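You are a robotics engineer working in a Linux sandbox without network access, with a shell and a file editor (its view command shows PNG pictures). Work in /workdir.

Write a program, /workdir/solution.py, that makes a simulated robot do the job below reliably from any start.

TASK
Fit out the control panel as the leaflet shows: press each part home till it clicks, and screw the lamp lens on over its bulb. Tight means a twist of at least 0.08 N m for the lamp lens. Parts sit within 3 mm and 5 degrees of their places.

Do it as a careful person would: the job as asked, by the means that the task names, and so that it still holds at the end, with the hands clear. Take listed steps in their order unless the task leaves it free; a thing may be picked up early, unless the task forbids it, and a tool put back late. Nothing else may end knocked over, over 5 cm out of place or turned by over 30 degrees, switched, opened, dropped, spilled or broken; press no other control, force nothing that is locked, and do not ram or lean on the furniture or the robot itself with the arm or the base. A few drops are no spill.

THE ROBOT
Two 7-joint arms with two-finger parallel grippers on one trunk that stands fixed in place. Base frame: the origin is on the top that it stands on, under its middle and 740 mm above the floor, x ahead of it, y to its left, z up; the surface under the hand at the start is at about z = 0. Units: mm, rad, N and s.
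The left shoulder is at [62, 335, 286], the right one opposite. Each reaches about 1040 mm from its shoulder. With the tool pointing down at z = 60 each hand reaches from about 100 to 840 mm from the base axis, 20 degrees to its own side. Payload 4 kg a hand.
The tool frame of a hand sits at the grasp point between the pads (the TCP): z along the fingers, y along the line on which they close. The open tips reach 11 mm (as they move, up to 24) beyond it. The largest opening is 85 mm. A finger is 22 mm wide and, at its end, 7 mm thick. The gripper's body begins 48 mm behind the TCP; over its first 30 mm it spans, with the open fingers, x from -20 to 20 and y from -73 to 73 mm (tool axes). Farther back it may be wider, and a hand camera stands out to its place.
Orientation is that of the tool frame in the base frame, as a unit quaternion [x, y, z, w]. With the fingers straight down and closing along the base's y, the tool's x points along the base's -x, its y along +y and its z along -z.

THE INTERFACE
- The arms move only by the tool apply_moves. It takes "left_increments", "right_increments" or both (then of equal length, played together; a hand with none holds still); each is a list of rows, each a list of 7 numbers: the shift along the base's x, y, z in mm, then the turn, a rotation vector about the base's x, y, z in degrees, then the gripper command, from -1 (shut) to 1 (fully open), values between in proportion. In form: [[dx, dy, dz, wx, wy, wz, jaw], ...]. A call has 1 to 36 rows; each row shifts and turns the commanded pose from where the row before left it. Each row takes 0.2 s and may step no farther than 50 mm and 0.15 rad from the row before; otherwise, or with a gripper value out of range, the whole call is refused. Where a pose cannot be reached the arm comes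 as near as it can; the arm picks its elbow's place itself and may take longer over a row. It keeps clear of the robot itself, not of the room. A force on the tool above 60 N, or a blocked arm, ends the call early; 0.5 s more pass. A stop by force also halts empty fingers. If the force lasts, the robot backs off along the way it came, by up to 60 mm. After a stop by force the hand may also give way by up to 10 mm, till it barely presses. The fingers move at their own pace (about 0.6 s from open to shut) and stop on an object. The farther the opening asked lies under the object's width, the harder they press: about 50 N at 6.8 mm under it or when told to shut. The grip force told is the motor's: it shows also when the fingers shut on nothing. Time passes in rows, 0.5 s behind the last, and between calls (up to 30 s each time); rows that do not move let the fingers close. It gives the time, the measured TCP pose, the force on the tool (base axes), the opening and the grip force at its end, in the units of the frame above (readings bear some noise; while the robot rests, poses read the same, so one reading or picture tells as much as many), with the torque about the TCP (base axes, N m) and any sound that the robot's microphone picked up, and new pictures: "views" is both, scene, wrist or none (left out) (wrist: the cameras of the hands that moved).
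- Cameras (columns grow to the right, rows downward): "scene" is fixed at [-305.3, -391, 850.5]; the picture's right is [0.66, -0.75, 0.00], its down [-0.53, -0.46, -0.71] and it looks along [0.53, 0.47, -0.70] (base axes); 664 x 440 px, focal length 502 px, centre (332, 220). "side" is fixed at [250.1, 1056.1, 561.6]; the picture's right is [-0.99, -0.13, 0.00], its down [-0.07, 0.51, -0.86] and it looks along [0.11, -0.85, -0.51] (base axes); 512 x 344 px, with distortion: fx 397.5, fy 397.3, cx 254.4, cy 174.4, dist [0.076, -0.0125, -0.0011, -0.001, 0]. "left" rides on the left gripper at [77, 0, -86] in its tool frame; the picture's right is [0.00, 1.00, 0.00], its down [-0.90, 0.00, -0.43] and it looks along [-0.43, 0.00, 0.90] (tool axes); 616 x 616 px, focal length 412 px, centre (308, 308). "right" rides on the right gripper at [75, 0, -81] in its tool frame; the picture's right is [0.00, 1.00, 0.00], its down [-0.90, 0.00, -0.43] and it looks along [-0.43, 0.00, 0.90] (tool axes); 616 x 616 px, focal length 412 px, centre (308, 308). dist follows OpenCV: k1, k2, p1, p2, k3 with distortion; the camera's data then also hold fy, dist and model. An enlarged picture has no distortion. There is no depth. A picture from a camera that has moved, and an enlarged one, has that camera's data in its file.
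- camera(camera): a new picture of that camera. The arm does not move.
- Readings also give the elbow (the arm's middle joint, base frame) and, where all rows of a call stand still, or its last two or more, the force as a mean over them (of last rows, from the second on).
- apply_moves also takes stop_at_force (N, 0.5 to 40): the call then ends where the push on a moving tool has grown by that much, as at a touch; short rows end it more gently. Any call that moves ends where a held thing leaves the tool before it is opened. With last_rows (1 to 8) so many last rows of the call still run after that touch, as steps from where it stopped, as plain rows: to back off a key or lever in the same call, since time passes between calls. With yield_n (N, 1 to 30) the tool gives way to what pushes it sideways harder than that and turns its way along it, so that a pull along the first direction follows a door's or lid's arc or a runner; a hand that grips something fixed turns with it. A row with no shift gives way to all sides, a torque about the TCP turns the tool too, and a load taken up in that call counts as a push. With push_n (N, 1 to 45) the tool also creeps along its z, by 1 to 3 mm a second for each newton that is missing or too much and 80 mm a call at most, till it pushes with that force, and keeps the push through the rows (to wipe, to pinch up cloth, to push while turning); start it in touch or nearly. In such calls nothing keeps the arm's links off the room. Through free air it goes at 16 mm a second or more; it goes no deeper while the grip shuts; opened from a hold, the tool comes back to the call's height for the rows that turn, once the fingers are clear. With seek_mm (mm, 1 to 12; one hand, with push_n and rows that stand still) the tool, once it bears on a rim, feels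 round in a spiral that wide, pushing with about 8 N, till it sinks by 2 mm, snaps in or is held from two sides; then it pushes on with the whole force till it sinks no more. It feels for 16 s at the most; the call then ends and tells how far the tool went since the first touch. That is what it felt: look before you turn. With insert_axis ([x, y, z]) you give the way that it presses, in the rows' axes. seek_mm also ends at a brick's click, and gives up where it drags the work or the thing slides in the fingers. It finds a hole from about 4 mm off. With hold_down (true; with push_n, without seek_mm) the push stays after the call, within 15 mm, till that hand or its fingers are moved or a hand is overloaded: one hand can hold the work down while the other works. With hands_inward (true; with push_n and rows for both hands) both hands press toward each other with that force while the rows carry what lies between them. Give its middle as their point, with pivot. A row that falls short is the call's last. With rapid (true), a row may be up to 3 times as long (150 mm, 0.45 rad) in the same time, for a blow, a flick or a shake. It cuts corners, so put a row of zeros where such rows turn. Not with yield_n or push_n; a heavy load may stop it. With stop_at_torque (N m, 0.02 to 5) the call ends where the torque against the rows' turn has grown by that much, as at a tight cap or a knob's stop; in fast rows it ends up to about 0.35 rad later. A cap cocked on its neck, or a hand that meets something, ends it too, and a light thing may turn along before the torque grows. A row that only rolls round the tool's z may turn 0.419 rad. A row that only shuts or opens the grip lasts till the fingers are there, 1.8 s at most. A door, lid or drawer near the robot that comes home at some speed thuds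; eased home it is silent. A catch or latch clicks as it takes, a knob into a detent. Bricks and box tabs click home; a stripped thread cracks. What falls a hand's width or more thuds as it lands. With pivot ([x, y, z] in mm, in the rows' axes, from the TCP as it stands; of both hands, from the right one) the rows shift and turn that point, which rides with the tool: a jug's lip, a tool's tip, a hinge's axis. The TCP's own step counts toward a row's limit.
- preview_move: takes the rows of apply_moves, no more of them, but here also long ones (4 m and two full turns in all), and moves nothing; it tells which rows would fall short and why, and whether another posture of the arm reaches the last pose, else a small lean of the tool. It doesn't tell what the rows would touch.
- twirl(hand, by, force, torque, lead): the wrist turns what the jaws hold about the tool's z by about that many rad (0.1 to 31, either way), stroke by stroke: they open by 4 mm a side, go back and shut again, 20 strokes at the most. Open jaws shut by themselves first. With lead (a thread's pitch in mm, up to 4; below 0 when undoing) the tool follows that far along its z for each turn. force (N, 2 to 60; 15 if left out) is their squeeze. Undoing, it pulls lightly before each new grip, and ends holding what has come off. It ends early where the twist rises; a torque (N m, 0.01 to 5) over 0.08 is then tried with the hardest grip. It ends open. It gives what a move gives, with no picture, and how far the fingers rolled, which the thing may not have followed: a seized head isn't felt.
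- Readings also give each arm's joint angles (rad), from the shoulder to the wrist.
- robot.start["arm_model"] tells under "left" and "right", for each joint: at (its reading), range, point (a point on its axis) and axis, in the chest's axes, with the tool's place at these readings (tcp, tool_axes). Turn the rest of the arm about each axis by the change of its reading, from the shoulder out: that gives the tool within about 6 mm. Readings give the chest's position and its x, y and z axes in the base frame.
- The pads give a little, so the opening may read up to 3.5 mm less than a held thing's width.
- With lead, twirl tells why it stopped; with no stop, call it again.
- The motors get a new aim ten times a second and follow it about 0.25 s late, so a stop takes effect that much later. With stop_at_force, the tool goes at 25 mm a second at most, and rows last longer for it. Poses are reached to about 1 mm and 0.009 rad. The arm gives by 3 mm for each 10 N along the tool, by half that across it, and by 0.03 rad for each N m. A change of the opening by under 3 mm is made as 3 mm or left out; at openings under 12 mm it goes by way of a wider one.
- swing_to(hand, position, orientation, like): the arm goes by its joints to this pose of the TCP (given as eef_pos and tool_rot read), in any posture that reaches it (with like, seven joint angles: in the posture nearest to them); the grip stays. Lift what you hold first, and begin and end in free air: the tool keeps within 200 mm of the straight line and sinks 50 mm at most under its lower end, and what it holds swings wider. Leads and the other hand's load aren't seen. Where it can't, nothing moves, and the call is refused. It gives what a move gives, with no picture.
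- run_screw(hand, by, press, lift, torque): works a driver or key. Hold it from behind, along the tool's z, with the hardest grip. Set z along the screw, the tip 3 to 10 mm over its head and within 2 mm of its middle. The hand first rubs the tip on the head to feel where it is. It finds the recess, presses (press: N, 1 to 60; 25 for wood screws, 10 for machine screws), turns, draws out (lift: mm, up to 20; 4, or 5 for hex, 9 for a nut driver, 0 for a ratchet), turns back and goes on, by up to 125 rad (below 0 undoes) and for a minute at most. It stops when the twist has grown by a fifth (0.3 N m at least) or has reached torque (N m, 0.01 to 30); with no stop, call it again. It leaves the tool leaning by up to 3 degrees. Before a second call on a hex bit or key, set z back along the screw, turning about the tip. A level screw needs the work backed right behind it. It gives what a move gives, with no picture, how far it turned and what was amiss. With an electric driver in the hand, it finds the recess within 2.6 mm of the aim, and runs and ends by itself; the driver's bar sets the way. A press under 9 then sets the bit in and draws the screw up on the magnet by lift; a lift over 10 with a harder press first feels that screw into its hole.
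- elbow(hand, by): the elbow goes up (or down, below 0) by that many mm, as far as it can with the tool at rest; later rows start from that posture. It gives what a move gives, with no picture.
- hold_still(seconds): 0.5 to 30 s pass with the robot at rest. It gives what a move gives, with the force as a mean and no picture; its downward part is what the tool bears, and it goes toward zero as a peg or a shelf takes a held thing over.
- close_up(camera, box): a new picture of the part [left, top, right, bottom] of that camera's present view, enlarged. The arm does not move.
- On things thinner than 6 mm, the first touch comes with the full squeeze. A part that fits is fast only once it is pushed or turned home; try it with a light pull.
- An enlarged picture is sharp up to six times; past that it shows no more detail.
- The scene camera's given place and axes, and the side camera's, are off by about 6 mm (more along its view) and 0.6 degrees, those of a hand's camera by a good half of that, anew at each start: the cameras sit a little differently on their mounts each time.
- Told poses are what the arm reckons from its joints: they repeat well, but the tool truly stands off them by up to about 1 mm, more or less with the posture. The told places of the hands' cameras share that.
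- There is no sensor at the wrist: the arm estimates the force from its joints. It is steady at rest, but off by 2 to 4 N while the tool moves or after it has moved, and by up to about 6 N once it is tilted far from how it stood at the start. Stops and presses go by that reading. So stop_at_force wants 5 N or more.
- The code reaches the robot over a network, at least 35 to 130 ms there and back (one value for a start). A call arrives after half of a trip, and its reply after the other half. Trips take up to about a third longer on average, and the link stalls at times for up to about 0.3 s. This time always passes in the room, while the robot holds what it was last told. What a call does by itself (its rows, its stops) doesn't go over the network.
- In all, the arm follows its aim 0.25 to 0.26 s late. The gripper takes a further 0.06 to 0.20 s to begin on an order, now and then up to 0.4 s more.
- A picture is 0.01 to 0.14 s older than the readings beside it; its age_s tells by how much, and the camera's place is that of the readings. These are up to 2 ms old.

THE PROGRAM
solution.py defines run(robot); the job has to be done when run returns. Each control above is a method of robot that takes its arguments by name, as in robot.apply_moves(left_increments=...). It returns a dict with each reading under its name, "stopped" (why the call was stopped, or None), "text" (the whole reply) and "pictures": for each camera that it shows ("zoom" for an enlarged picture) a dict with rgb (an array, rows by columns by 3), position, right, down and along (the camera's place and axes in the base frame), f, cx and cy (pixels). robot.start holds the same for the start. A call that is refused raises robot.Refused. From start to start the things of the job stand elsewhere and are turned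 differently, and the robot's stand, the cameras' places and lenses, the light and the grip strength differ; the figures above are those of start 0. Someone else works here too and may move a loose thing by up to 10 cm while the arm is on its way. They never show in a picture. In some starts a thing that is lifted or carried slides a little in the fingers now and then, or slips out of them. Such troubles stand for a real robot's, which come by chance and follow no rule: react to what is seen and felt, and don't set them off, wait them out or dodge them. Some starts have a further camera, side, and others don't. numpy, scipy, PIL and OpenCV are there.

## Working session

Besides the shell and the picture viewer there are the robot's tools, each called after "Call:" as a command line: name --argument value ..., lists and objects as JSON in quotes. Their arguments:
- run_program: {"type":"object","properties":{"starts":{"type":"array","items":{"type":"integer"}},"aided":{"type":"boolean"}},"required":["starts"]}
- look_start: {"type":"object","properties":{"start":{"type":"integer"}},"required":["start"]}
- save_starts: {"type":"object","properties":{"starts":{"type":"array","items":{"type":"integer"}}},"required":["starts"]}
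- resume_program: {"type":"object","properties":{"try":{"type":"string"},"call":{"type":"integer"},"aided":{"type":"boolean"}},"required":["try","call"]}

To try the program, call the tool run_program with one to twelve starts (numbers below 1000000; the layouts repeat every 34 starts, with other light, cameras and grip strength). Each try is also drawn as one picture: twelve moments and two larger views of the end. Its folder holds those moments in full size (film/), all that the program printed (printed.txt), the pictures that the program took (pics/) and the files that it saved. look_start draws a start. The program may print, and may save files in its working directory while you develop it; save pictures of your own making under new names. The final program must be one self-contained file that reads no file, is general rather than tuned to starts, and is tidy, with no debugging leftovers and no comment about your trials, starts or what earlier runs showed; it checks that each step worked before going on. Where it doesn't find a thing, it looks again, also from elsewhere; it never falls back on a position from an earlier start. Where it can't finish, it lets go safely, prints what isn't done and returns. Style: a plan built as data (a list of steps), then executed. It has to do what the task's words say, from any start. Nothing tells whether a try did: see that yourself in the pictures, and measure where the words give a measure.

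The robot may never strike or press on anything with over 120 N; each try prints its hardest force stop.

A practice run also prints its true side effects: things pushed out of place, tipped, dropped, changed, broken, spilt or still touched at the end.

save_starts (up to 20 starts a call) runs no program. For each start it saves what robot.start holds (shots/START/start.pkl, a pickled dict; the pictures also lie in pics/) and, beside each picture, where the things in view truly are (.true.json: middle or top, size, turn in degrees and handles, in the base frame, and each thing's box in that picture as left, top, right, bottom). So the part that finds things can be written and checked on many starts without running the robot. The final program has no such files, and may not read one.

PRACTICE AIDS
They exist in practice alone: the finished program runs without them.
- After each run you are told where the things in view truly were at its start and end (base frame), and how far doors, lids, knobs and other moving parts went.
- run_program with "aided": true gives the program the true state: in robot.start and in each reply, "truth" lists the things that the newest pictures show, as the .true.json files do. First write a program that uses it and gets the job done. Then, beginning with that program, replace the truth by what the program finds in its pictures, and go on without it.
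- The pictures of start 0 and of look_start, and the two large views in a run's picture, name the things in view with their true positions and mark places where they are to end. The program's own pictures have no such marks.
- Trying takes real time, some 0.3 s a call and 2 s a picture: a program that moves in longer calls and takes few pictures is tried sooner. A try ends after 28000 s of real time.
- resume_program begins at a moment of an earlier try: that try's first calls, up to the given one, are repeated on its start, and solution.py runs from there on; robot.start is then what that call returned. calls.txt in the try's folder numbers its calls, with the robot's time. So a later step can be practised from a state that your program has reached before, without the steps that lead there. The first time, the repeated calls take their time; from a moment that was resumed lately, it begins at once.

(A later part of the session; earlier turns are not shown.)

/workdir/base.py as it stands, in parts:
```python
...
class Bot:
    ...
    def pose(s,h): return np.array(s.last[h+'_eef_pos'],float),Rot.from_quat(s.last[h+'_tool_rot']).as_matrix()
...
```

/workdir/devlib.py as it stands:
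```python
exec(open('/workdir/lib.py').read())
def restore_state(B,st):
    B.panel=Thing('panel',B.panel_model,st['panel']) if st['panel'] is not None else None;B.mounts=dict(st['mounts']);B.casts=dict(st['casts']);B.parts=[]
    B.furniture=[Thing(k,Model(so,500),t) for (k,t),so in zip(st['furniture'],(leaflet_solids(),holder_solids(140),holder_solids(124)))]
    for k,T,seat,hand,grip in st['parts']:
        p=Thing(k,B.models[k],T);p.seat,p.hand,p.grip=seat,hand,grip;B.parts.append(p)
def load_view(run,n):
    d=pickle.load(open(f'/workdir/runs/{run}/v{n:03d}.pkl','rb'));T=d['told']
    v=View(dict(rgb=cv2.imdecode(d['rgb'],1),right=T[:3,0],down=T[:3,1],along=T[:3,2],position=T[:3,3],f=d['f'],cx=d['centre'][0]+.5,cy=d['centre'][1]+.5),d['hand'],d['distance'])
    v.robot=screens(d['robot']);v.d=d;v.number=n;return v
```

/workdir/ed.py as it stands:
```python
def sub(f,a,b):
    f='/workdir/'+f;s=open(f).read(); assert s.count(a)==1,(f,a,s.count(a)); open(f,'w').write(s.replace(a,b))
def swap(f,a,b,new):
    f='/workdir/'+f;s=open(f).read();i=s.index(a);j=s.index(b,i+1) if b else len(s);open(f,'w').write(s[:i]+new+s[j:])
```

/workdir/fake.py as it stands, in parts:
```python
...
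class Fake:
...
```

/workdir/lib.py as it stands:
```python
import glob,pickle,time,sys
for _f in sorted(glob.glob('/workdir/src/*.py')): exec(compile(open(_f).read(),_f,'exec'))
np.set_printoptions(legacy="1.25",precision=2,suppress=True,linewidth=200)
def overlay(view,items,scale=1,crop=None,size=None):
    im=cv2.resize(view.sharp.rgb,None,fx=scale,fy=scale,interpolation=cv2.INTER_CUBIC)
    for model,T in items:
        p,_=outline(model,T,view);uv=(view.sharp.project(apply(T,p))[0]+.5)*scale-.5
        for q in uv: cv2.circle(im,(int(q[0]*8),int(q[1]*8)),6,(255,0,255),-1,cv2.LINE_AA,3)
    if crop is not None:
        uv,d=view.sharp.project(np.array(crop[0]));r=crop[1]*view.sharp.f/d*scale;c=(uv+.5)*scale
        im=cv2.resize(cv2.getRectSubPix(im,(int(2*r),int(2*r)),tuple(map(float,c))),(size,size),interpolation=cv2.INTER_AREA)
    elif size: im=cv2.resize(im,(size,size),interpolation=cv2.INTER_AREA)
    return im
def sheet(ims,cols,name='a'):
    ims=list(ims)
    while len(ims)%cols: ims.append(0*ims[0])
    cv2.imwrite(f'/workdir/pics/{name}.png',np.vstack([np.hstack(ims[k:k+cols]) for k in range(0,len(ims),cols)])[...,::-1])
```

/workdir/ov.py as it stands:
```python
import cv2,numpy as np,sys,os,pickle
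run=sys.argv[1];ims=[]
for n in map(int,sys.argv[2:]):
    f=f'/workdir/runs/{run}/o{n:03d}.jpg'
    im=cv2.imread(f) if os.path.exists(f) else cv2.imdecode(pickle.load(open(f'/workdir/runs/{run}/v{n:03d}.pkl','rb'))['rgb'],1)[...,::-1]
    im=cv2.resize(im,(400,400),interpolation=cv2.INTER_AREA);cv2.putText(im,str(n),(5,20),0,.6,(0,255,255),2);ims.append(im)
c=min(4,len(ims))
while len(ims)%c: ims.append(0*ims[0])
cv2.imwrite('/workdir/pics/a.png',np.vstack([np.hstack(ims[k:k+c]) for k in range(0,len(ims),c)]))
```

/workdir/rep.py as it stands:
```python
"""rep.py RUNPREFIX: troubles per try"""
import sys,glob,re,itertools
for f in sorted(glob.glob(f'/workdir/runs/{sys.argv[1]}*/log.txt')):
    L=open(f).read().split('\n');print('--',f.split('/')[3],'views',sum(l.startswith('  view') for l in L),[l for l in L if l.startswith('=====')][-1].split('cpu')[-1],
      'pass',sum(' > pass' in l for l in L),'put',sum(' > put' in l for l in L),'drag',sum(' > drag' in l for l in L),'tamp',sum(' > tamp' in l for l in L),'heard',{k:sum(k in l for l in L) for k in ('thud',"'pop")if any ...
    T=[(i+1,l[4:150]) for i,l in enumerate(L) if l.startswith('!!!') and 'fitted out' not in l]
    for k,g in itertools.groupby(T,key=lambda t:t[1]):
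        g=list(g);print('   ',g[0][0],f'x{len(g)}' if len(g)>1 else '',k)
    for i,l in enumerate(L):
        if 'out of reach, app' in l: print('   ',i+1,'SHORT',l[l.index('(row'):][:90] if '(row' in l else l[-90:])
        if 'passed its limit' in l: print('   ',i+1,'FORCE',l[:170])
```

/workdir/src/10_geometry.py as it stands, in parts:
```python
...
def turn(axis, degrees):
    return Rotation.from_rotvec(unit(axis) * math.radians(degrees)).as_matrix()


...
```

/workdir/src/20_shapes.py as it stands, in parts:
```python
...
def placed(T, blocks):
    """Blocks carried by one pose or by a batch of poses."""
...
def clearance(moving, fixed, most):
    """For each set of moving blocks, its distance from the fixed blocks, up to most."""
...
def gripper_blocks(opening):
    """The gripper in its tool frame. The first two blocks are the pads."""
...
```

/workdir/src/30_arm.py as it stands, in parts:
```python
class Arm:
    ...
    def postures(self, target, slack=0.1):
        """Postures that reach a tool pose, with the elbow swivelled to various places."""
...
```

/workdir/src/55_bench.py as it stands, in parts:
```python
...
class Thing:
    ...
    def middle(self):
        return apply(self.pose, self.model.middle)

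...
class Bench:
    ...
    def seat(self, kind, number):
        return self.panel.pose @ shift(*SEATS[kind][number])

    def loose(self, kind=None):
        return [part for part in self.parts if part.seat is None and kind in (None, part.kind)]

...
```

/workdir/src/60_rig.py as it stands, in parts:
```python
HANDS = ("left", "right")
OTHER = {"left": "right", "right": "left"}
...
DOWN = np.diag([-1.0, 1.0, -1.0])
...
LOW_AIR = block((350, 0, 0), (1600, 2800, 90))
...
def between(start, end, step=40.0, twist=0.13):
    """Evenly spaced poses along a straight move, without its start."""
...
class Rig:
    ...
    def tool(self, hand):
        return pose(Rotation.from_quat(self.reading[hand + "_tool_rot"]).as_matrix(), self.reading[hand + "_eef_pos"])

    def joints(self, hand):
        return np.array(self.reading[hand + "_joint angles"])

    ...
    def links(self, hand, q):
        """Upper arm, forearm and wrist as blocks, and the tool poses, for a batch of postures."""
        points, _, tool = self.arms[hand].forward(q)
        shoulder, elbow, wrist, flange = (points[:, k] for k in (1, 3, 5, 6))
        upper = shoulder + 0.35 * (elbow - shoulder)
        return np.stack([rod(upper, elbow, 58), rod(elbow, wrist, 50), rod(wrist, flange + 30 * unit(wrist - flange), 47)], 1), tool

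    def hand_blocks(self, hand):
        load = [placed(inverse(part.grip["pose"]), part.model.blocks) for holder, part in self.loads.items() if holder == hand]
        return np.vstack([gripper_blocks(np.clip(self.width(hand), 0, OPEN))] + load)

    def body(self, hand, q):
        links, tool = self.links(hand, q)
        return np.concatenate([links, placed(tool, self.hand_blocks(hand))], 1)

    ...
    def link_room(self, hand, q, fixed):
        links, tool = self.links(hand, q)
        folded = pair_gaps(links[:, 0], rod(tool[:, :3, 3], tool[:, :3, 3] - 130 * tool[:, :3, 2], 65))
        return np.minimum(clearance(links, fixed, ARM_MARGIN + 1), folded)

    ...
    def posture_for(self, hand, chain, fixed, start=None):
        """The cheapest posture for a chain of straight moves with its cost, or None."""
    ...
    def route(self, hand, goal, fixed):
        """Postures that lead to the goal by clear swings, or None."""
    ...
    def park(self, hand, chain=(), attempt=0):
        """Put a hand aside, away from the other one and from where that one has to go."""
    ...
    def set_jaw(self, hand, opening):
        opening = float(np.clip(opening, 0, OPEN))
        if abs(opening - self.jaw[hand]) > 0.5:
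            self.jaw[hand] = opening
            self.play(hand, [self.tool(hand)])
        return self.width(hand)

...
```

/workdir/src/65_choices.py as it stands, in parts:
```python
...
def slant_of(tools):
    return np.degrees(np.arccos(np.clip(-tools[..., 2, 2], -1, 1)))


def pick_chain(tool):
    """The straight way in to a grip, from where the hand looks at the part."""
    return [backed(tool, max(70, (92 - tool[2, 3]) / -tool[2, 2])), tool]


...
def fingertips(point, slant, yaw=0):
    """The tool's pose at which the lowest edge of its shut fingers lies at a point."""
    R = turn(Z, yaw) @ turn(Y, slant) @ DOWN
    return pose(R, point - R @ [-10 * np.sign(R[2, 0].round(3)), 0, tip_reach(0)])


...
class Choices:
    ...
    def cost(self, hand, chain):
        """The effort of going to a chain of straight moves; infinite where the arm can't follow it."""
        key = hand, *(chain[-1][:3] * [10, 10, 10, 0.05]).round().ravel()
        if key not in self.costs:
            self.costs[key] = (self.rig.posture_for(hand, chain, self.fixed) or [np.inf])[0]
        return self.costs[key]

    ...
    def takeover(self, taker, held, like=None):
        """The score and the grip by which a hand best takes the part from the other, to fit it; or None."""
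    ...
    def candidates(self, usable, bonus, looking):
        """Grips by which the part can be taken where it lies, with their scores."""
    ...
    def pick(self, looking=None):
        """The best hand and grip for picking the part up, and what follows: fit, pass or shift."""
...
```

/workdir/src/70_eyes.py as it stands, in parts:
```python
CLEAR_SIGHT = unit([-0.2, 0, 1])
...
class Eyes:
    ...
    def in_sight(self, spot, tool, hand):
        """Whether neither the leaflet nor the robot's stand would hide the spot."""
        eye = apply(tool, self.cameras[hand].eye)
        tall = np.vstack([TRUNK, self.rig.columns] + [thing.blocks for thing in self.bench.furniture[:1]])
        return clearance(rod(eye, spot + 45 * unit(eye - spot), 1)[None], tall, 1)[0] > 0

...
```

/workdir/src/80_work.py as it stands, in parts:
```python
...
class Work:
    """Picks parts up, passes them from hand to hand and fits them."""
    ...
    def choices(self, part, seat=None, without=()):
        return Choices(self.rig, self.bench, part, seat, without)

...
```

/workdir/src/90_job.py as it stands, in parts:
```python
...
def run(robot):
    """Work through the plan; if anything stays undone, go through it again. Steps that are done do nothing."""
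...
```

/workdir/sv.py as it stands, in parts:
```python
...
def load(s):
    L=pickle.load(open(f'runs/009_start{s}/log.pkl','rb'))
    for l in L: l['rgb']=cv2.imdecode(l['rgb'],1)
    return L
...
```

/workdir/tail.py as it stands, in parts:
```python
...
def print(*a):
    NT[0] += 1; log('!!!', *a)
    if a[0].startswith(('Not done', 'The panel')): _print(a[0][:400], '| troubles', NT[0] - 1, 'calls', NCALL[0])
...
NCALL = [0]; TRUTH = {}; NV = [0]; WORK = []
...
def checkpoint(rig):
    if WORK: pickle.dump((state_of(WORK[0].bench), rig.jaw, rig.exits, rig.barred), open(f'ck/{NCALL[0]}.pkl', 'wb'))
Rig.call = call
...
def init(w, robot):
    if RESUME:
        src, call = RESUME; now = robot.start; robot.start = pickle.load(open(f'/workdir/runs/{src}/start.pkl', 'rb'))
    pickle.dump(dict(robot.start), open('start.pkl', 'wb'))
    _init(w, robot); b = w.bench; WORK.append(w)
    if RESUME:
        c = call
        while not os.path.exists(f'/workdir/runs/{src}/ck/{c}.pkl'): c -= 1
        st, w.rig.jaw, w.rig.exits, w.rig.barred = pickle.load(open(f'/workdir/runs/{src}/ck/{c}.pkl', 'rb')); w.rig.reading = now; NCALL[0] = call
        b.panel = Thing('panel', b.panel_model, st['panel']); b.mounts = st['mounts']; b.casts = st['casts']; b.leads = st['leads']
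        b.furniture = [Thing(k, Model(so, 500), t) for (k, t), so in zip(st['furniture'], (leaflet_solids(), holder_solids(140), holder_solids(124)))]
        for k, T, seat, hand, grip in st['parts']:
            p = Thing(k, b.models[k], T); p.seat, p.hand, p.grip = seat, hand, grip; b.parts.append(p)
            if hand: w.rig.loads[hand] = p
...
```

Call:
run_program --starts '[1,2,3,4,6,7]' --aided true

```text
start 1: the program ran to its end; ended at 1281 s after 697 calls; force stops 0; side effects: none; picture: runs/018_start1/film.png
truly, at the start (base frame, mm): porcelain fuse middle [253.0, 339.0, 12.0], turned 40.0 degrees; porcelain fuse middle [108.0, -102.0, 12.0], turned -28.0 degrees; porcelain fuse middle [21.0, 128.0, 12.0], turned 167.0 degrees; link plug middle [133.0, 142.0, 7.0], turned 90.0 degrees; link plug middle [491.0, 202.0, 7.0], turned -111.0 degrees; blue relay middle [408.0, -521.0, 11.0], turned 70.0 degrees; blue relay middle [170.0, -157.0, 11.0], turned 84.0 degrees; blue relay middle [152.0, -492.0, 11.0], turned -12.0 degrees; brake timer middle [421.0, -358.0, 22.0], turned 73.0 degrees; pilot bulb middle [322.0, -255.0, 15.0], turned 117.0 degrees; lamp lens middle [424.0, 167.0, 15.0], turned 41.0 degrees; green button head middle [457.0, -445.0, 8.0], turned 64.0 degrees; black button head middle [298.0, -315.0, 8.0], turned 143.0 degrees; red button head middle [285.0, -579.0, 12.0], turned -40.0 degrees; leaflet middle [574.0, -179.0, 133.0], turned -90.0 degrees; fuse holder middle [285.0, 190.0, 9.0], turned -90.0 degrees
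truly, at the end (base frame, mm): porcelain fuse middle [388.0, -99.0, 35.0], turned -90.0 degrees; porcelain fuse middle [388.0, -47.0, 35.0], turned 90.0 degrees; porcelain fuse middle [388.0, 5.0, 35.0], turned -90.0 degrees; link plug middle [388.0, -238.0, 30.0], turned 90.0 degrees; link plug middle [388.0, -168.0, 30.0], turned 90.0 degrees; blue relay middle [310.0, -107.0, 40.0], turned -90.0 degrees; blue relay middle [310.0, 5.0, 40.0], turned 90.0 degrees; blue relay middle [310.0, -51.0, 40.0], turned -90.0 degrees; brake timer middle [310.0, -204.0, 47.0], turned -90.0 degrees; pilot bulb middle [244.0, 2.0, 42.0], turned -147.0 degrees; lamp lens middle [244.0, 2.0, 46.0], turned 92.0 degrees; green button head middle [244.0, -78.0, 38.0], turned 154.0 degrees; black button head middle [244.0, -158.0, 38.0], turned 141.0 degrees; red button head middle [244.0, -238.0, 42.0], turned -41.0 degrees; relay holder middle [330.0, -430.0, 9.0], turned -90.0 degrees; leaflet middle [579.0, 820.0, 133.0], turned -90.0 degrees
The panel is fitted out. | troubles 1 calls 693

start 2: the program ran to its end; ended at 1086 s after 589 calls; force stops 0; side effects: none; picture: runs/018_start2/film.png
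truly, at the start (base frame, mm): porcelain fuse middle [450.0, 423.0, 12.0], turned 10.0 degrees; porcelain fuse middle [513.0, 278.0, 12.0], turned -124.0 degrees; porcelain fuse middle [422.0, 179.0, 13.0], turned 59.0 degrees; link plug middle [476.0, 63.0, 7.0], turned -108.0 degrees; link plug middle [156.0, 211.0, 7.0], turned 123.0 degrees; blue relay middle [194.0, -260.0, 11.0], turned 70.0 degrees; blue relay middle [246.0, -322.0, 11.0], turned -76.0 degrees; blue relay middle [132.0, -406.0, 11.0], turned -82.0 degrees; brake timer middle [101.0, -5.0, 22.0], turned -122.0 degrees; pilot bulb middle [282.0, -218.0, 7.0], turned -114.0 degrees; lamp lens middle [355.0, 159.0, 15.0], turned -107.0 degrees; green button head middle [161.0, 77.0, 8.0], turned -120.0 degrees; black button head middle [132.0, -267.0, 8.0], turned 80.0 degrees; red button head middle [178.0, -504.0, 12.0], turned 60.0 degrees; leaflet middle [604.0, -23.0, 133.0], turned -84.0 degrees; relay holder middle [330.0, -330.0, 9.0], turned -90.0 degrees
truly, at the end (base frame, mm): porcelain fuse middle [389.0, 1.0, 35.0], turned 90.0 degrees; porcelain fuse middle [388.0, 105.0, 35.0], turned 90.0 degrees; porcelain fuse middle [388.0, 53.0, 35.0], turned -90.0 degrees; link plug middle [388.0, -68.0, 30.0], turned 90.0 degrees; link plug middle [388.0, -138.0, 30.0], turned 90.0 degrees; blue relay middle [310.0, -7.0, 40.0], turned 90.0 degrees; blue relay middle [310.0, 49.0, 40.0], turned -90.0 degrees; blue relay middle [310.0, 105.0, 40.0], turned -90.0 degrees; brake timer middle [310.0, -104.0, 47.0], turned -90.0 degrees; lamp lens middle [244.0, 102.0, 46.0], turned -177.0 degrees; green button head middle [244.0, 22.0, 38.0], turned -91.0 degrees; black button head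 middle [244.0, -58.0, 38.0], turned 106.0 degrees; red button head middle [244.0, -138.0, 42.0], turned 121.0 degrees; relay holder middle [330.0, -330.0, 9.0], turned -90.0 degrees; fuse holder middle [285.0, 290.0, 9.0], turned -90.0 degrees
The panel is fitted out. | troubles 0 calls 586

start 3: the program crashed; ended at 2173 s after 1401 calls; force stops 0; side effects: none; picture: runs/018_start3/film.png
truly, at the start (base frame, mm): porcelain fuse middle [491.0, 289.0, 12.0], turned 172.0 degrees; porcelain fuse middle [163.0, 12.0, 12.0], turned -121.0 degrees; porcelain fuse middle [421.0, 228.0, 12.0], turned -35.0 degrees; link plug middle [160.0, 327.0, 7.0], turned 115.0 degrees; link plug middle [236.0, 422.0, 7.0], turned -65.0 degrees; blue relay middle [234.0, -388.0, 11.0], turned 79.0 degrees; blue relay middle [451.0, -398.0, 11.0], turned -116.0 degrees; blue relay middle [351.0, -200.0, 11.0], turned -150.0 degrees; brake timer middle [121.0, -96.0, 22.0], turned 39.0 degrees; pilot bulb middle [241.0, -451.0, 7.0], turned 103.0 degrees; lamp lens middle [111.0, 257.0, 15.0], turned -79.0 degrees; green button head middle [230.0, -320.0, 8.0], turned -27.0 degrees; black button head middle [102.0, -193.0, 8.0], turned -31.0 degrees; red button head middle [221.0, -226.0, 12.0], turned 107.0 degrees; leaflet middle [578.0, -111.0, 133.0], turned -96.0 degrees; relay holder middle [330.0, -330.0, 9.0], turned -90.0 degrees
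truly, at the end (base frame, mm): porcelain fuse middle [388.0, 1.0, 35.0], turned 90.0 degrees; porcelain fuse middle [388.0, 105.0, 35.0], turned -90.0 degrees; porcelain fuse middle [388.0, 53.0, 35.0], turned -90.0 degrees; link plug middle [388.0, -68.0, 30.0], turned -90.0 degrees; link plug middle [388.0, -138.0, 30.0], turned -90.0 degrees; blue relay middle [310.0, 49.0, 40.0], turned -90.0 degrees; blue relay middle [309.0, -7.0, 40.0], turned -90.0 degrees; blue relay middle [310.0, 105.0, 40.0], turned 90.0 degrees; brake timer middle [310.0, -104.0, 47.0], turned -90.0 degrees; pilot bulb middle [136.0, -39.0, 7.0], turned -90.0 degrees; lamp lens middle [111.0, 257.0, 15.0], turned -79.0 degrees; green button head middle [244.0, 22.0, 38.0], turned 3.0 degrees; black button head middle [244.0, -58.0, 38.0], turned -1.0 degrees; red button head middle [244.0, -138.0, 42.0], turned 136.0 degrees; relay holder middle [330.0, -330.0, 9.0], turned -90.0 degrees; fuse holder middle [285.0, 290.0, 9.0], turned -90.0 degrees
call cap

start 4: the program ran to its end; ended at 1190 s after 620 calls; force stops 0; side effects: none; picture: runs/018_start4/film.png
truly, at the start (base frame, mm): porcelain fuse middle [71.0, 195.0, 12.0], turned -42.0 degrees; porcelain fuse middle [437.0, 134.0, 12.0], turned 57.0 degrees; porcelain fuse middle [492.0, 251.0, 12.0], turned 45.0 degrees; link plug middle [178.0, 137.0, 7.0], turned -116.0 degrees; link plug middle [132.0, 92.0, 7.0], turned 14.0 degrees; blue relay middle [359.0, -505.0, 11.0], turned -92.0 degrees; blue relay middle [426.0, -378.0, 11.0], turned -49.0 degrees; blue relay middle [302.0, -264.0, 11.0], turned 66.0 degrees; brake timer middle [463.0, -463.0, 22.0], turned 91.0 degrees;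 pilot bulb middle [424.0, -301.0, 7.0], turned -125.0 degrees; lamp lens middle [219.0, 374.0, 15.0], turned -138.0 degrees; green button head middle [99.0, -82.0, 8.0], turned 75.0 degrees; black button head middle [213.0, -322.0, 8.0], turned -73.0 degrees; red button head middle [154.0, -459.0, 12.0], turned -5.0 degrees; leaflet middle [587.0, -145.0, 133.0], turned -95.0 degrees; relay holder middle [330.0, -380.0, 9.0], turned -90.0 degrees
truly, at the end (base frame, mm): porcelain fuse middle [388.0, 55.0, 35.0], turned 90.0 degrees; porcelain fuse middle [388.0, -49.0, 35.0], turned 90.0 degrees; porcelain fuse middle [388.0, 3.0, 35.0], turned -90.0 degrees; link plug middle [388.0, -188.0, 30.0], turned -90.0 degrees; link plug middle [388.0, -118.0, 30.0], turned -90.0 degrees; blue relay middle [310.0, -57.0, 40.0], turned -90.0 degrees; blue relay middle [310.0, -1.0, 40.0], turned -90.0 degrees; blue relay middle [310.0, 55.0, 40.0], turned -90.0 degrees; brake timer middle [310.0, -154.0, 47.0], turned -90.0 degrees; lamp lens middle [244.0, 52.0, 46.0], turned -178.0 degrees; green button head middle [244.0, -28.0, 38.0], turned 104.0 degrees; black button head middle [244.0, -108.0, 38.0], turned -73.0 degrees; red button head middle [244.0, -188.0, 42.0], turned -6.0 degrees; relay holder middle [330.0, -380.0, 9.0], turned -90.0 degrees
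The panel is fitted out. | troubles 7 calls 615

start 6: the program ran to its end; ended at 968 s after 498 calls; force stops 0; side effects: none; picture: runs/018_start6/film.png
truly, at the start (base frame, mm): porcelain fuse middle [418.0, 299.0, 12.0], turned 111.0 degrees; porcelain fuse middle [220.0, 389.0, 12.0], turned -40.0 degrees; porcelain fuse middle [235.0, 128.0, 12.0], turned -130.0 degrees; link plug middle [445.0, 189.0, 7.0], turned 38.0 degrees; link plug middle [129.0, 26.0, 7.0], turned 46.0 degrees; blue relay middle [319.0, -249.0, 11.0], turned -178.0 degrees; blue relay middle [362.0, -117.0, 25.0], turned 0.0 degrees; blue relay middle [104.0, -465.0, 11.0], turned 52.0 degrees; brake timer middle [398.0, -530.0, 22.0], turned 46.0 degrees; pilot bulb middle [173.0, -270.0, 7.0], turned -28.0 degrees; lamp lens middle [56.0, 102.0, 15.0], turned 97.0 degrees; green button head middle [100.0, -536.0, 8.0], turned 143.0 degrees; black button head middle [92.0, -52.0, 8.0], turned -74.0 degrees; red button head middle [69.0, -185.0, 12.0], turned -64.0 degrees; leaflet middle [534.0, -99.0, 133.0], turned -81.0 degrees; fuse holder middle [235.0, 240.0, 9.0], turned -90.0 degrees
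truly, at the end (base frame, mm): porcelain fuse middle [338.0, -49.0, 35.0], turned 90.0 degrees; porcelain fuse middle [338.0, 3.0, 35.0], turned 90.0 degrees; porcelain fuse middle [338.0, 55.0, 35.0], turned 90.0 degrees; link plug middle [338.0, -118.0, 31.0], turned 90.0 degrees; link plug middle [338.0, -188.0, 30.0], turned 90.0 degrees; blue relay middle [260.0, 55.0, 40.0], turned -90.0 degrees; blue relay middle [260.0, -1.0, 40.0], turned 90.0 degrees; brake timer middle [260.0, -154.0, 47.0], turned -90.0 degrees; pilot bulb middle [173.0, -270.0, 7.0], turned -28.0 degrees; lamp lens middle [56.0, 102.0, 15.0], turned 97.0 degrees; green button head middle [194.0, -28.0, 38.0], turned -157.0 degrees; black button head middle [194.0, -108.0, 38.0], turned -73.0 degrees; red button head middle [194.0, -188.0, 42.0], turned -4.0 degrees; relay holder middle [280.0, -380.0, 9.0], turned -90.0 degrees; leaflet middle [529.0, 870.0, 133.0], turned -90.0 degrees
Not done: press in the bulb (no room can be made at the bulb); screw on the lens (it needs the step 'press in the bulb') | troubles 16 calls 497

start 7: the program ran to its end; ended at 1397 s after 725 calls; force stops 0; side effects: none; picture: runs/018_start7/film.png
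truly, at the start (base frame, mm): porcelain fuse middle [327.0, 326.0, 12.0], turned 147.0 degrees; porcelain fuse middle [243.0, 85.0, 12.0], turned -99.0 degrees; porcelain fuse middle [157.0, 208.0, 12.0], turned 169.0 degrees; link plug middle [385.0, 98.0, 7.0], turned 144.0 degrees; link plug middle [121.0, 63.0, 7.0], turned -73.0 degrees; blue relay middle [148.0, -160.0, 11.0], turned -162.0 degrees; blue relay middle [290.0, -301.0, 11.0], turned 172.0 degrees; blue relay middle [146.0, -360.0, 11.0], turned -127.0 degrees; brake timer middle [38.0, -517.0, 22.0], turned -62.0 degrees; pilot bulb middle [362.0, -216.0, 11.0], turned 41.0 degrees; lamp lens middle [458.0, 127.0, 15.0], turned 36.0 degrees; green button head middle [165.0, -431.0, 8.0], turned -59.0 degrees; black button head middle [285.0, -600.0, 8.0], turned 48.0 degrees; red button head middle [131.0, -261.0, 12.0], turned -146.0 degrees; leaflet middle [609.0, -140.0, 133.0], turned -88.0 degrees; relay holder middle [330.0, -430.0, 9.0], turned -90.0 degrees
truly, at the end (base frame, mm): porcelain fuse middle [388.0, -99.0, 35.0], turned 90.0 degrees; link plug middle [388.0, -168.0, 30.0], turned 90.0 degrees; link plug middle [388.0, -238.0, 30.0], turned 90.0 degrees; blue relay middle [310.0, -107.0, 40.0], turned -90.0 degrees; blue relay middle [310.0, -51.0, 40.0], turned -90.0 degrees; brake timer middle [310.0, -204.0, 47.0], turned -90.0 degrees; pilot bulb middle [366.0, -212.0, 11.0], turned 41.0 degrees; lamp lens middle [458.0, 127.0, 15.0], turned 36.0 degrees; green button head middle [244.0, -78.0, 38.0], turned -89.0 degrees; black button head middle [244.0, -158.0, 38.0], turned -163.0 degrees; red button head middle [244.0, -238.0, 42.0], turned -146.0 degrees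; relay holder middle [330.0, -430.0, 9.0], turned -90.0 degrees; leaflet middle [579.0, 820.0, 133.0], turned -90.0 degrees; bright roller middle [240.0, 855.0, 15.0], turned -90.0 degrees
Not done: press in the bulb (no room can be made at the bulb); screw on the lens (it needs the step 'press in the bulb') | troubles 21 calls 725
```

```bash
cd /workdir; python3 rep.py 018
```

```text
-- 018_start1 views 95  108 call 691 pass 10 put 1 drag 2 tamp 0 heard {}
    637  screw on the lens: the lens won't go over the bulb
-- 018_start2 views 72  82 call 584 pass 11 put 0 drag 1 tamp 0 heard {}
-- 018_start3 views 118  125 call 1250 pass 66 put 57 drag 0 tamp 0 heard {}
    556 x9 press in the bulb: no grip brings the bulb to its seat
-- 018_start4 views 75  87 call 613 pass 11 put 0 drag 0 tamp 0 heard {}
    160  press in fuse 1 of 3: the fuse isn't where it was
    604 x6 press in the black button: the left hand finds no way to [ 213. -322.   96.]
-- 018_start6 views 58  158 call 495 pass 8 put 1 drag 0 tamp 0 heard {}
    447 x16 press in the bulb: no room can be made at the bulb
    592  Not done: press in the bulb (no room can be made at the bulb); screw on the lens (it needs the step 'press in the bulb')
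-- 018_start7 views 124  198 call 723 pass 9 put 0 drag 1 tamp 0 heard {}
    100 x2 press in link plug 1 of 2: no room can be made at the bulb
    204  press in fuse 1 of 3: the right hand finds no way to [155. 209.  93.]
    339  press in the timer: the right hand finds no way to [ 109. -615.   92.]
    527 x8 press in the bulb: no room can be made at the bulb
    603  press in the green button: the left hand finds no way to [ 172. -407.   96.]
    706 x8 press in the bulb: no room can be made at the bulb
    783  Not done: press in the bulb (no room can be made at the bulb); screw on the lens (it needs the step 'press in the bulb')
```

```bash
cd /workdir && sed -n '/===== press in the bulb/,$p' runs/018_start3/log.txt | grep -v "apply\|  view" | head -22 | cut -c1-190; echo; sed -n '/===== press in the bulb/,$p' runs/018_start6/log.txt | head -16 | cut -c1-190; echo; sed -n '/===== press in link plug 1/,$p' runs/018_start7/log.txt | grep -v "apply.*jaw[1-9]\|  view\|swing" | head -16 | cut -c1-190; python3 ov.py 018_start7 $(grep "inspect bulb" runs/018_start7/log.txt | sed -n '1p;3p' | grep -o 'v\[[^]]*\]' | tr -d 'v[],')
```

```text
===== press in the bulb cpu 62 call 403
 > pick_up bulb [ 242. -455.    9.] None
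  inspect bulb v[55] trust 1.26 share 0.92 moved [ 0.1 -0.6 -0.2] turned 3.0 TRUTH off [-0.4  0.5  0. ] tilt 89/90 
  grasp bulb right w14 merit 0.43 fits False slant 14 None
 > pass_over bulb [ 245. -471.   74.] right
 > put_down bulb [ 245. -471.   74.] right
  [415 761s] swing right   -> [156.6 -39.7 166.9] F[1. 0. 1.] w14.1/46  
  [416 763s] swing right   -> [156.3 -40.4  96.2] F[ 1.  1. -0.] w14.1/46  
 > pick_up bulb [140. -39.   7.] None
  inspect bulb v[56] trust 1.29 share 0.94 moved [ 0.3 -1.6  1.4] turned 0.9 TRUTH off [-0.2 -0.9  0. ] tilt 89/90 
  grasp bulb right w14 merit 0.52 fits False slant 1 None
 > pass_over bulb [138. -41.  78.] right
 > put_down bulb [138. -41.  78.] right
 > pick_up bulb [139. -40.   7.] None
  inspect bulb v[57] trust 1.32 share 0.94 moved [ 0.5 -0.1  1.6] turned 1.0 TRUTH off [-0.3 -1.1  0. ] tilt 89/90 
  grasp bulb right w14 merit 0.52 fits False slant 1 None
 > pass_over bulb [137. -41.  77.] right
 > put_down bulb [137. -41.  77.] right
 > pick_up bulb [139. -40.   7.] None
  inspect bulb v[58] trust 1.31 share 0.94 moved [ 0.5 -0.1  1.3] turned 1.1 TRUTH off [-0.2 -1.1  0. ] tilt 89/90 
  grasp bulb right w14 merit 0.52 fits False slant 1 None
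 > pass_over bulb [138. -40.  78.] right

===== press in the bulb cpu 61 call 410
 > pick_up bulb [ 169. -267.    9.] None
 > make_room bulb [ 169. -267.    9.] None
!!! press in the bulb: no room can be made at the bulb
 > pick_up bulb [ 169. -267.    9.] None
 > make_room bulb [ 169. -267.    9.] None
!!! press in the bulb: no room can be made at the bulb
 > pick_up bulb [ 169. -267.    9.] None
 > make_room bulb [ 169. -267.    9.] None
!!! press in the bulb: no room can be made at the bulb
 > pick_up bulb [ 169. -267.    9.] None
 > make_room bulb [ 169. -267.    9.] None
!!! press in the bulb: no room can be made at the bulb
 > pick_up bulb [ 169. -267.    9.] None
 > make_room bulb [ 169. -267.    9.] None
!!! press in the bulb: no room can be made at the bulb

===== press in link plug 1 of 2 cpu 45 call 91
 > pick_up bulb [ 359. -213.   11.] None
  inspect bulb v[25, 26, 27] trust 0.77 share 0.89 moved [0.1 0.3 0.7] turned 0.9 TRUTH off [0.4 0.2 0.7] tilt 90/90 
 > make_room bulb [ 360. -212.   12.] None
 > drag bulb [ 360. -212.   12.] None
  [102 218s] apply right d[0. 0. 0.] n1 jaw0  -> [ 359.3 -213.1  112.3] F[-1. -2.  0.] w0.0/40  
  [103 220s] apply right d[  0.2   0.7 -53.4] n11 jaw0 {'stop_at_force': 10} -> [ 358.9 -211.8   59.3] F[ 1. -1. -0.] w0.0/40  
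  [104 224s] apply right d[  0.6  -0.6 -20.4] n11 jaw0 {'stop_at_force': 6} -> [ 360.5 -212.2   41.6] F[ 2. -2.  0.] w0.0/40 stopped in row 11 (right hand): TOUCH; the commanded pose now  
  [105 226s] apply right d[ 6.  10.4  0. ] n12 jaw0 {'push_n': 8} -> [ 368.  -204.6   41.6] F[ 3. -7.  8.] w0.0/46  
  [106 228s] apply right d[ 0.  0. 15.] n3 jaw0 {'stop_at_force': 25} -> [ 366.  -202.9   52.9] F[-0. -0. -1.] w0.0/40  
  [107 229s] apply right d[ 2.  -1.7 60. ] n2 jaw0  -> [ 367.7 -204.7  113.3] F[-1. -0. -1.] w0.0/41  
 > pick_up bulb [ 364. -204.   12.] None
  inspect bulb v[28, 29, 30] trust 0.78 share 0.90 moved [-1.2 -4.5  0. ] turned 0.3 TRUTH off [0.1 0.  0.7] tilt 89/90 
 > make_room bulb [ 363. -209.   12.] None
!!! press in link plug 1 of 2: no room can be made at the bulb
 > pick_up bulb [ 363. -209.   12.] None
```

View /workdir/pics/a.png

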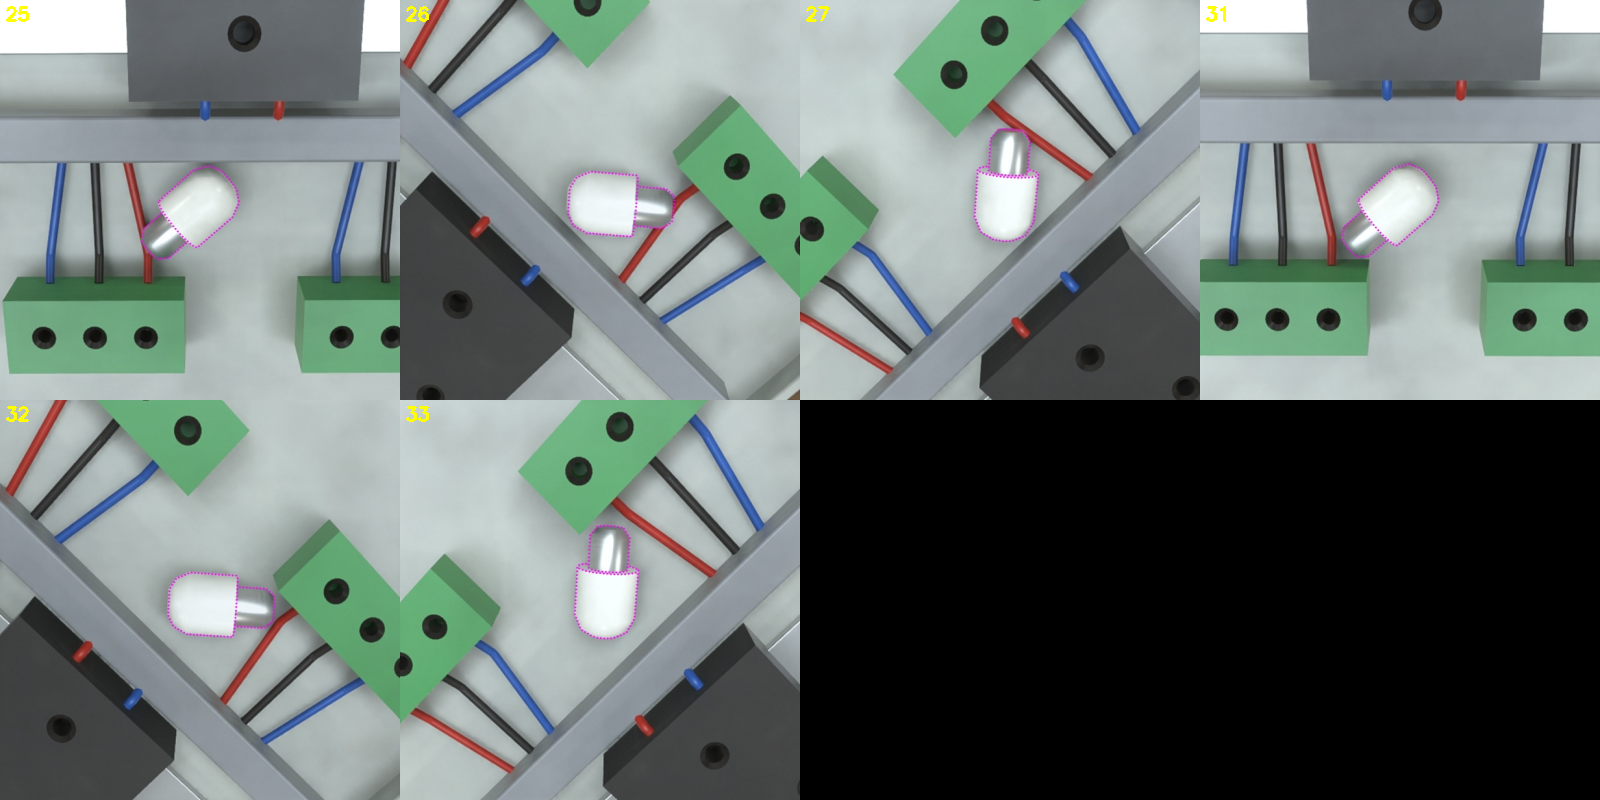

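```bash
cd /workdir && cat fake.py | cut -c1-200; python3 - <<'P'
from ed import *
sub('tail.py',"rig.exits, rig.barred), open(f'ck/{NCALL[0]}.pkl', 'wb'))","rig.exits, rig.barred, {k: v for k, v in rig.reading.items() if k not in ('pictures', 'truth', 'text')}), open(f'ck/{NCALL[0]}.pkl', 'wb'))")
sub('tail.py',"w.rig.exits, w.rig.barred = pickle","w.rig.exits, w.rig.barred, *_ = pickle")
P
cat > dbg.py <<'P'
exec(open('/workdir/devlib.py').read());exec(open('/workdir/fake.py').read())
import os
def at(run,call):
    while not os.path.exists(f'/workdir/runs/{run}/ck/{call}.pkl'): call-=1
    st,jaw,exits,barred,*rd=pickle.load(open(f'/workdir/runs/{run}/ck/{call}.pkl','rb'))
    r=Fake(int(run.split('start')[1])%34);w=Work(r);restore_state(w.bench,st);w.rig.jaw=jaw
    if rd: w.rig.reading=r.r=dict(r.r,**rd[0])
    for p in w.bench.parts:
        if p.hand: w.rig.loads[p.hand]=p
    return w
def part_of(w,kind): return w.bench.loose(kind)[0]
P
cat > t_a.py <<'P'
exec(open('/workdir/dbg.py').read())
w=at('018_start3',411);p=part_of(w,'bulb');c=w.choices(p,w.bench.seat('bulb',0))
print(p.hand,p.grip['pose'],p.grip['bare']);print('takeover',c.takeover('left',p.grip))
w=at('018_start3',406);p=part_of(w,'bulb');c=w.choices(p,w.bench.seat('bulb',0))
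h,g,way=c.pick('right');print(way,g['pose'],g['bare'],c.takeover('left',g))
G=c.grips;n9=G['width']==9;print(n9.sum(),len(c.candidates(n9,0,None)),[(round(s,2),g['pose'][:3,3].round(1),round(g['merit'],2)) for s,g in c.candidates(n9,0,None)[:5]])
w=at('018_start6',410);p=part_of(w,'bulb');c=w.choices(p,w.bench.seat('bulb',0));print(p.pose)
for s,g in c.candidates(True,0,None)[:6]:
    ch=pick_chain(p.pose@g['pose']);print(round(s,2),ch[0][:3,3],ch[0][:3,2],[(len(w.rig.arms[h].postures(ch[0],.12)),c.cost(h,ch)) for h in HANDS])
for h in HANDS:
  for yaw in range(0,360,60):
    T=fingertips(p.middle+7*Z,0,yaw);q=w.rig.arms[h].postures(T,.12)
    print(h,yaw,len(q),w.rig.link_room(h,q,c.fixed).max() if len(q) else '',clearance(placed(T,gripper_blocks(0)),c.obstacles,50))
P
python3 t_a.py
```

```text
"""Kinematic stand-in for the robot, for planner tests only."""
import pickle
class Fake:
    class Refused(Exception): pass
    def __init__(s,n):
        s.start=pickle.load(open(f'/workdir/shots/{n}/start.pkl','rb'));s.r=dict(s.start);s.calls=[]
        s.arms={h:Arm(s.start['arm_model'][h],shift(*s.start['chest position'])) for h in HANDS}
    def put(s,h,q,dt):
        T=s.arms[h].forward(q)[2][0];s.r=dict(s.r);s.r['clock']+=dt
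        s.r[h+'_joint angles']=list(q);s.r[h+'_eef_pos']=list(T[:3,3]);s.r[h+'_tool_rot']=list(Rotation.from_matrix(T[:3,:3]).as_quat());return s.r
    def swing_to(s,hand,position,orientation,like):
        s.calls.append('swing');return s.put(hand,np.array(like),.7+3.1*np.abs(np.array(like)-s.r[hand+'_joint angles']).max())
    def hold_still(s,seconds): return s.r
    def close_up(s,**k): return {'pictures':{'zoom':{}}}
    def apply_moves(s,**k):
        s.calls.append('move')
        for h in HANDS:
            if h+'_increments' in k:
                q=np.array(s.r[h+'_joint angles']);T=s.arms[h].forward(q)[2][0]
                for row in k[h+'_increments']:
                    T=pose(Rotation.from_rotvec(row[3:6],degrees=True).as_matrix()@T[:3,:3],T[:3,3]+row[:3]);q=s.arms[h].settle(q,T)[0][0]
                s.put(h,q,.6+.2*len(k[h+'_increments']));s.r[h+'_grip_width']=(row[6]+1)*42.6
        return s.rTraceback (most recent call last):
  File "/workdir/t_a.py", line 3, in <module>
    print(p.hand,p.grip['pose'],p.grip['bare']);print('takeover',c.takeover('left',p.grip))
                 ~~~~~~^^^^^^^^
TypeError: 'NoneType' object is not subscriptable
```

```bash
cd /workdir && sed -i "s/at('018_start3',411)/at('018_start3',414)/;s/at('018_start3',406)/at('018_start3',409)/" t_a.py && python3 t_a.py
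```

```text
right [[  0.26   0.     0.97 -22.11]
 [  0.    -1.     0.     0.  ]
 [  0.97   0.    -0.26   6.66]
 [  0.     0.     0.     1.  ]] -5.476844186500282
takeover None
shift [[ -0.26   0.     0.97 -21.1 ]
 [  0.     1.     0.     0.  ]
 [ -0.97   0.    -0.26   7.01]
 [  0.     0.     0.     1.  ]] -5.476844186500282 None
516 2 [(0.81, array([-20.5,   0. , -12.2]), 0.31), (0.81, array([-20.5,   0. , -12.2]), 0.31)]
[[  -0.23   -0.49   -0.84  175.71]
 [  -0.25   -0.81    0.53 -271.57]
 [  -0.94    0.33    0.07    8.07]
 [   0.      0.      0.      1.  ]]
left 0 49 18.290849108860783 [-17.55]
left 60 42 18.349281477122545 [-17.56]
left 120 43 18.413503278113552 [5.04]
left 180 49 18.41932055732802 [12.41]
left 240 42 18.360921908186043 [9.56]
left 300 43 18.293398865890538 [5.04]
right 0 0  [-17.55]
right 60 0  [-17.56]
right 120 0  [5.04]
right 180 0  [12.41]
right 240 0  [9.56]
right 300 0  [5.04]
```

```bash
cd /workdir && sed -n 596,640p runs/018_start4/log.txt | cut -c1-150 | head -24; sed -n 333,346p runs/018_start7/log.txt | cut -c1-150; cat > t_a.py <<'P'
exec(open('/workdir/dbg.py').read())
def why(w,hand,chain):
    rig=w.rig
    for attempt in range(3):
        if attempt: print(' park',rig.park(OTHER[hand],chain,attempt-1),rig.tool(OTHER[hand])[:3,3].round(),rig.joints(OTHER[hand]))
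        fixed,other=rig.fixed(hand),rig.body(OTHER[hand],rig.joints(OTHER[hand]))[0]
        best=rig.posture_for(hand,chain,fixed)
        if not best: print(' no posture');continue
        poses=np.array(chain[:1]+between(chain[0],chain[-1],20.))
        print(' hand gap',clearance(placed(poses,rig.hand_blocks(hand)),other,99).min().round(),'link gap',clearance(rig.links(hand,best[1])[0],other,99).round(),'route',rig.route(hand,best[1],fixed) and True,'end room',clearance(rig.body(hand,best[1]),np.vstack([fixed,LOW_AIR]),30),best[1])
for run,call,kind in (('018_start4',568,'black button'),('018_start7',300,'timer'),('018_start7',140,'fuse')):
    w=at(run,call);p=min(w.bench.loose(kind),key=lambda p:p.middle[0]);c=w.choices(p,w.bench.seat(kind,0));h,g,way=c.pick();print(kind,p.middle,h,way,slant_of(p.pose@g['pose']))
    w.rig.set_jaw(h,58);why(w,h,pick_chain(p.pose@g['pose']))
w=at('018_start6',410);p=part_of(w,'bulb');rig=w.rig;fixed=rig.fixed()
for d in (230,320):
  for yaw in range(0,360,45):
    R=turn(Z,yaw)@DOWN;tool=pose(R,p.middle-R@(w.eyes.cameras['left'].eye+d*CLEAR_SIGHT))
    print(d,yaw,[(rig.posture_for(h,[tool],fixed) is not None) for h in HANDS],clearance(placed(tool,rig.hand_blocks('left')),fixed,99).round(),w.eyes.in_sight(p.middle,tool,'left'),end=' | ')
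P
python3 t_a.py
```

```text
  [549 1052s] apply left d[0. 0. 0.] n1 jaw37  -> [244.  -28.7  58.5] F[0. 0. 0.] w37.2/0  
  [550 1053s] apply left d[ 0.  0. 15.] n3 jaw37 {'stop_at_force': 25} -> [244.5 -29.1  71.5] F[-1. -0. -1.] w37.2/0  
  [551 1054s] apply left d[-0.5  0.4 55.2] n2 jaw37  -> [243.4 -27.8 126.9] F[ 0.  1. -0.] w37.2/0  
===== press in the black button cpu 77 call 551
 > pick_up black button [ 213. -322.    7.] None
  [552 1056s] apply left d[0. 0. 0.] n1 jaw58  -> [243.3 -28.5 126.1] F[-0.  1. -1.] w58.0/0  
  [553 1059s] apply right d[-200.7 -161.1   39.6] n7 jaw58  -> [ 130.2 -719.5  380.8] F[-1. -0. -0.] w57.6/0  
  [554 1061s] apply right d[-250.2   79.5   39.2] n7 jaw58  -> [-120.  -639.1  419.8] F[-0. -1. -1.] w57.6/0  
!!! press in the black button: the left hand finds no way to [ 213. -322.   96.]
 > pick_up black button [ 213. -322.    7.] None
  [556 1068s] apply right d[449.5  79.4 -79.9] n13 jaw58  -> [ 328.5 -561.5  340.1] F[1. 2. 1.] w57.6/0  
  [557 1072s] apply right d[-448.5  -78.5   79.9] n13 jaw58  -> [-118.3 -638.9  419.6] F[1. 0. 0.] w57.6/0  
!!! press in the black button: the left hand finds no way to [ 213. -322.   96.]
 > pick_up black button [ 213. -322.    7.] None
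  [559 1080s] apply right d[448.3  78.9 -79.6] n13 jaw58  -> [ 328.7 -560.2  340.2] F[ 1.  1. -1.] w57.6/0  
  [560 1084s] apply right d[-448.7  -79.8   79.8] n13 jaw58  -> [-118.4 -639.   419.8] F[ 1. -0. -0.] w57.6/0  
!!! press in the black button: the left hand finds no way to [ 213. -322.   96.]
 > pick_up black button [ 213. -322.    7.] None
  [562 1089s] apply right d[-1.6 -1.   0.2] n1 jaw58  -> [-119.6 -639.6  419.8] F[ 0.  1. -1.] w57.6/0  
  [563 1090s] apply right d[-0.4 -0.4  0.2] n1 jaw58  -> [-120.7 -640.3  419.7] F[-0. -2.  1.] w57.6/0  
!!! press in the black button: the left hand finds no way to [ 213. -322.   96.]
 > pick_up black button [ 213. -322.    7.] None
  [565 1094s] apply right d[0.4 0.2 0.2] n1 jaw58  -> [-120.5 -640.1  419.8] F[-0.  2. -0.] w57.6/0  
  [566 1095s] apply right d[0.5 0.1 0.2] n1 jaw58  -> [-120.5 -640.   420. ] F[-0.  1.  0.] w57.6/0  
  [327 623s] apply left d[ 0.3 -0.6 58.1] n2 jaw28  -> [387.9 -99.9 136.3] F[ 2. -1. -1.] w27.5/0  
===== press in the timer cpu 78 call 327
 > pick_up timer [  40. -518.   22.] None
  [328 624s] apply right d[0. 0. 0.] n1 jaw60  -> [ 329.9 -559.5  339.9] F[-0. -2. -1.] w59.5/0  
  [329 629s] apply left d[-57.9 660.1 204.3] n18 jaw28  -> [330.3 560.9 339.3] F[ 1. -2. -1.] w27.5/0  
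  [330 632s] apply left d[  89.7 -180.9   80.7] n6 jaw28  -> [420.1 380.9 419.7] F[ 1. -1. -0.] w27.5/0  
!!! press in the timer: the right hand finds no way to [ 109. -615.   92.]
 > pick_up timer [  40. -518.   22.] None
  [332 638s] apply right d[-266.    10.4 -240.2] n9 jaw60  -> [  63.2 -548.4   99.1] F[-0.  2.  0.] w59.5/0  
  view 55 right [  40. -518.   22.]
  inspect timer v[55] trust 1.31 share 0.96 moved [ 0.1 -1.4  0.5] turned 2.7 TRUTH off [0.7 0.2 0.5] tilt 90/90 
  [335 641s] apply right d[-2.1 -4.9  0.3] n1 jaw60  -> [  61.1 -553.9   99.6] F[1. 1. 0.] w59.5/0  
  [336 645s] apply right d[-18.4  30.6 -60.2] n15 jaw60 {'stop_at_force': 9} -> [  43.3 -523.1   39.7] F[0. 1. 2.] w59.5/0  
  [337 646s] apply right d[0. 0. 0.] n1 jaw0  -> [  43.4 -523.3   40. ] F[0. 1. 2.] w44.0/56  
black button [ 213.42 -321.84    6.89] left fit 0.42114657161430136
 no posture
 park True [ 330. -559.  340.] [ 0.07  0.12  0.89  1.66 -0.1   1.4  -0.73]
 hand gap 99.0 link gap [26.] route True end room [17.35] [ 1.25  1.09 -0.29  0.77  0.27  1.32  2.59]
 park True [-120. -640.  420.] [-0.07 -0.32  1.65  1.41  0.32  1.7  -1.37]
 hand gap 99.0 link gap [88.] route True end room [17.35] [ 1.25  1.09 -0.29  0.77  0.27  1.32  2.59]
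timer [  40.02 -517.64   21.94] right fit 59.616208803352926
 hand gap 99.0 link gap [99.] route None end room [-17.18] [-1.36  1.06 -0.3   1.49  0.35  1.7  -0.09]
 park True [330. 561. 340.] [-0.3   0.11  0.47  1.65 -0.05  1.4   2.34]
 hand gap 99.0 link gap [99.] route None end room [-17.18] [-1.36  1.06 -0.3   1.49  0.35  1.7  -0.09]
 park True [420. 380. 420.] [ 0.05  0.12  0.23  1.38 -0.03  1.65  1.74]
 hand gap 99.0 link gap [99.] route None end room [-17.18] [-1.36  1.06 -0.3   1.49  0.35  1.7  -0.09]
fuse [152.92 210.42  11.25] right pass 7.478809438342676
 no posture
 park True [330. 560. 340.] [ 1.47 -0.85  1.15  1.66  0.79  1.82  2.88]
 hand gap 99.0 link gap [99.] route True end room [25.84] [ 1.47  0.78  0.    1.42  0.16  0.96 -1.76]Traceback (most recent call last):
  File "/workdir/t_a.py", line 13, in <module>
    w.rig.set_jaw(h,58);why(w,h,pick_chain(p.pose@g['pose']))
                        ~~~^^^^^^^^^^^^^^^^^^^^^^^^^^^^^^^^^^
  File "/workdir/t_a.py", line 5, in why
    if attempt: print(' park',rig.park(OTHER[hand],chain,attempt-1),rig.tool(OTHER[hand])[:3,3].round(),rig.joints(OTHER[hand]))
                              ~~~~~~~~^^^^^^^^^^^^^^^^^^^^^^^^^^^^^
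  File "/workdir/src/60_rig.py", line 288, in park
    return any(self.travel(hand, [target], ARM_GAP) for _, target in sorted(options, key=lambda option: option[0])[:4])
  File "/workdir/src/60_rig.py", line 288, in <genexpr>
    return any(self.travel(hand, [target], ARM_GAP) for _, target in sorted(options, key=lambda option: option[0])[:4])
               ~~~~~~~~~~~^^^^^^^^^^^^^^^^^^^^^^^^^
  File "/workdir/src/60_rig.py", line 252, in travel
    self.glide(hand, chain[0])
    ~~~~~~~~~~^^^^^^^^^^^^^^^^
  File "/workdir/src/60_rig.py", line 305, in glide
    self.play(hand, between(self.tool(hand), target)[:36])
    ~~~~~~~~~^^^^^^^^^^^^^^^^^^^^^^^^^^^^^^^^^^^^^^^^^^^^^
  File "/workdir/src/60_rig.py", line 301, in play
    self.check_loads()
    ~~~~~~~~~~~~~~~~^^
  File "/workdir/src/60_rig.py", line 69, in check_loads
    raise Trouble(f"the {part.kind} has left the {hand} hand")
Trouble: the link plug has left the left hand
```

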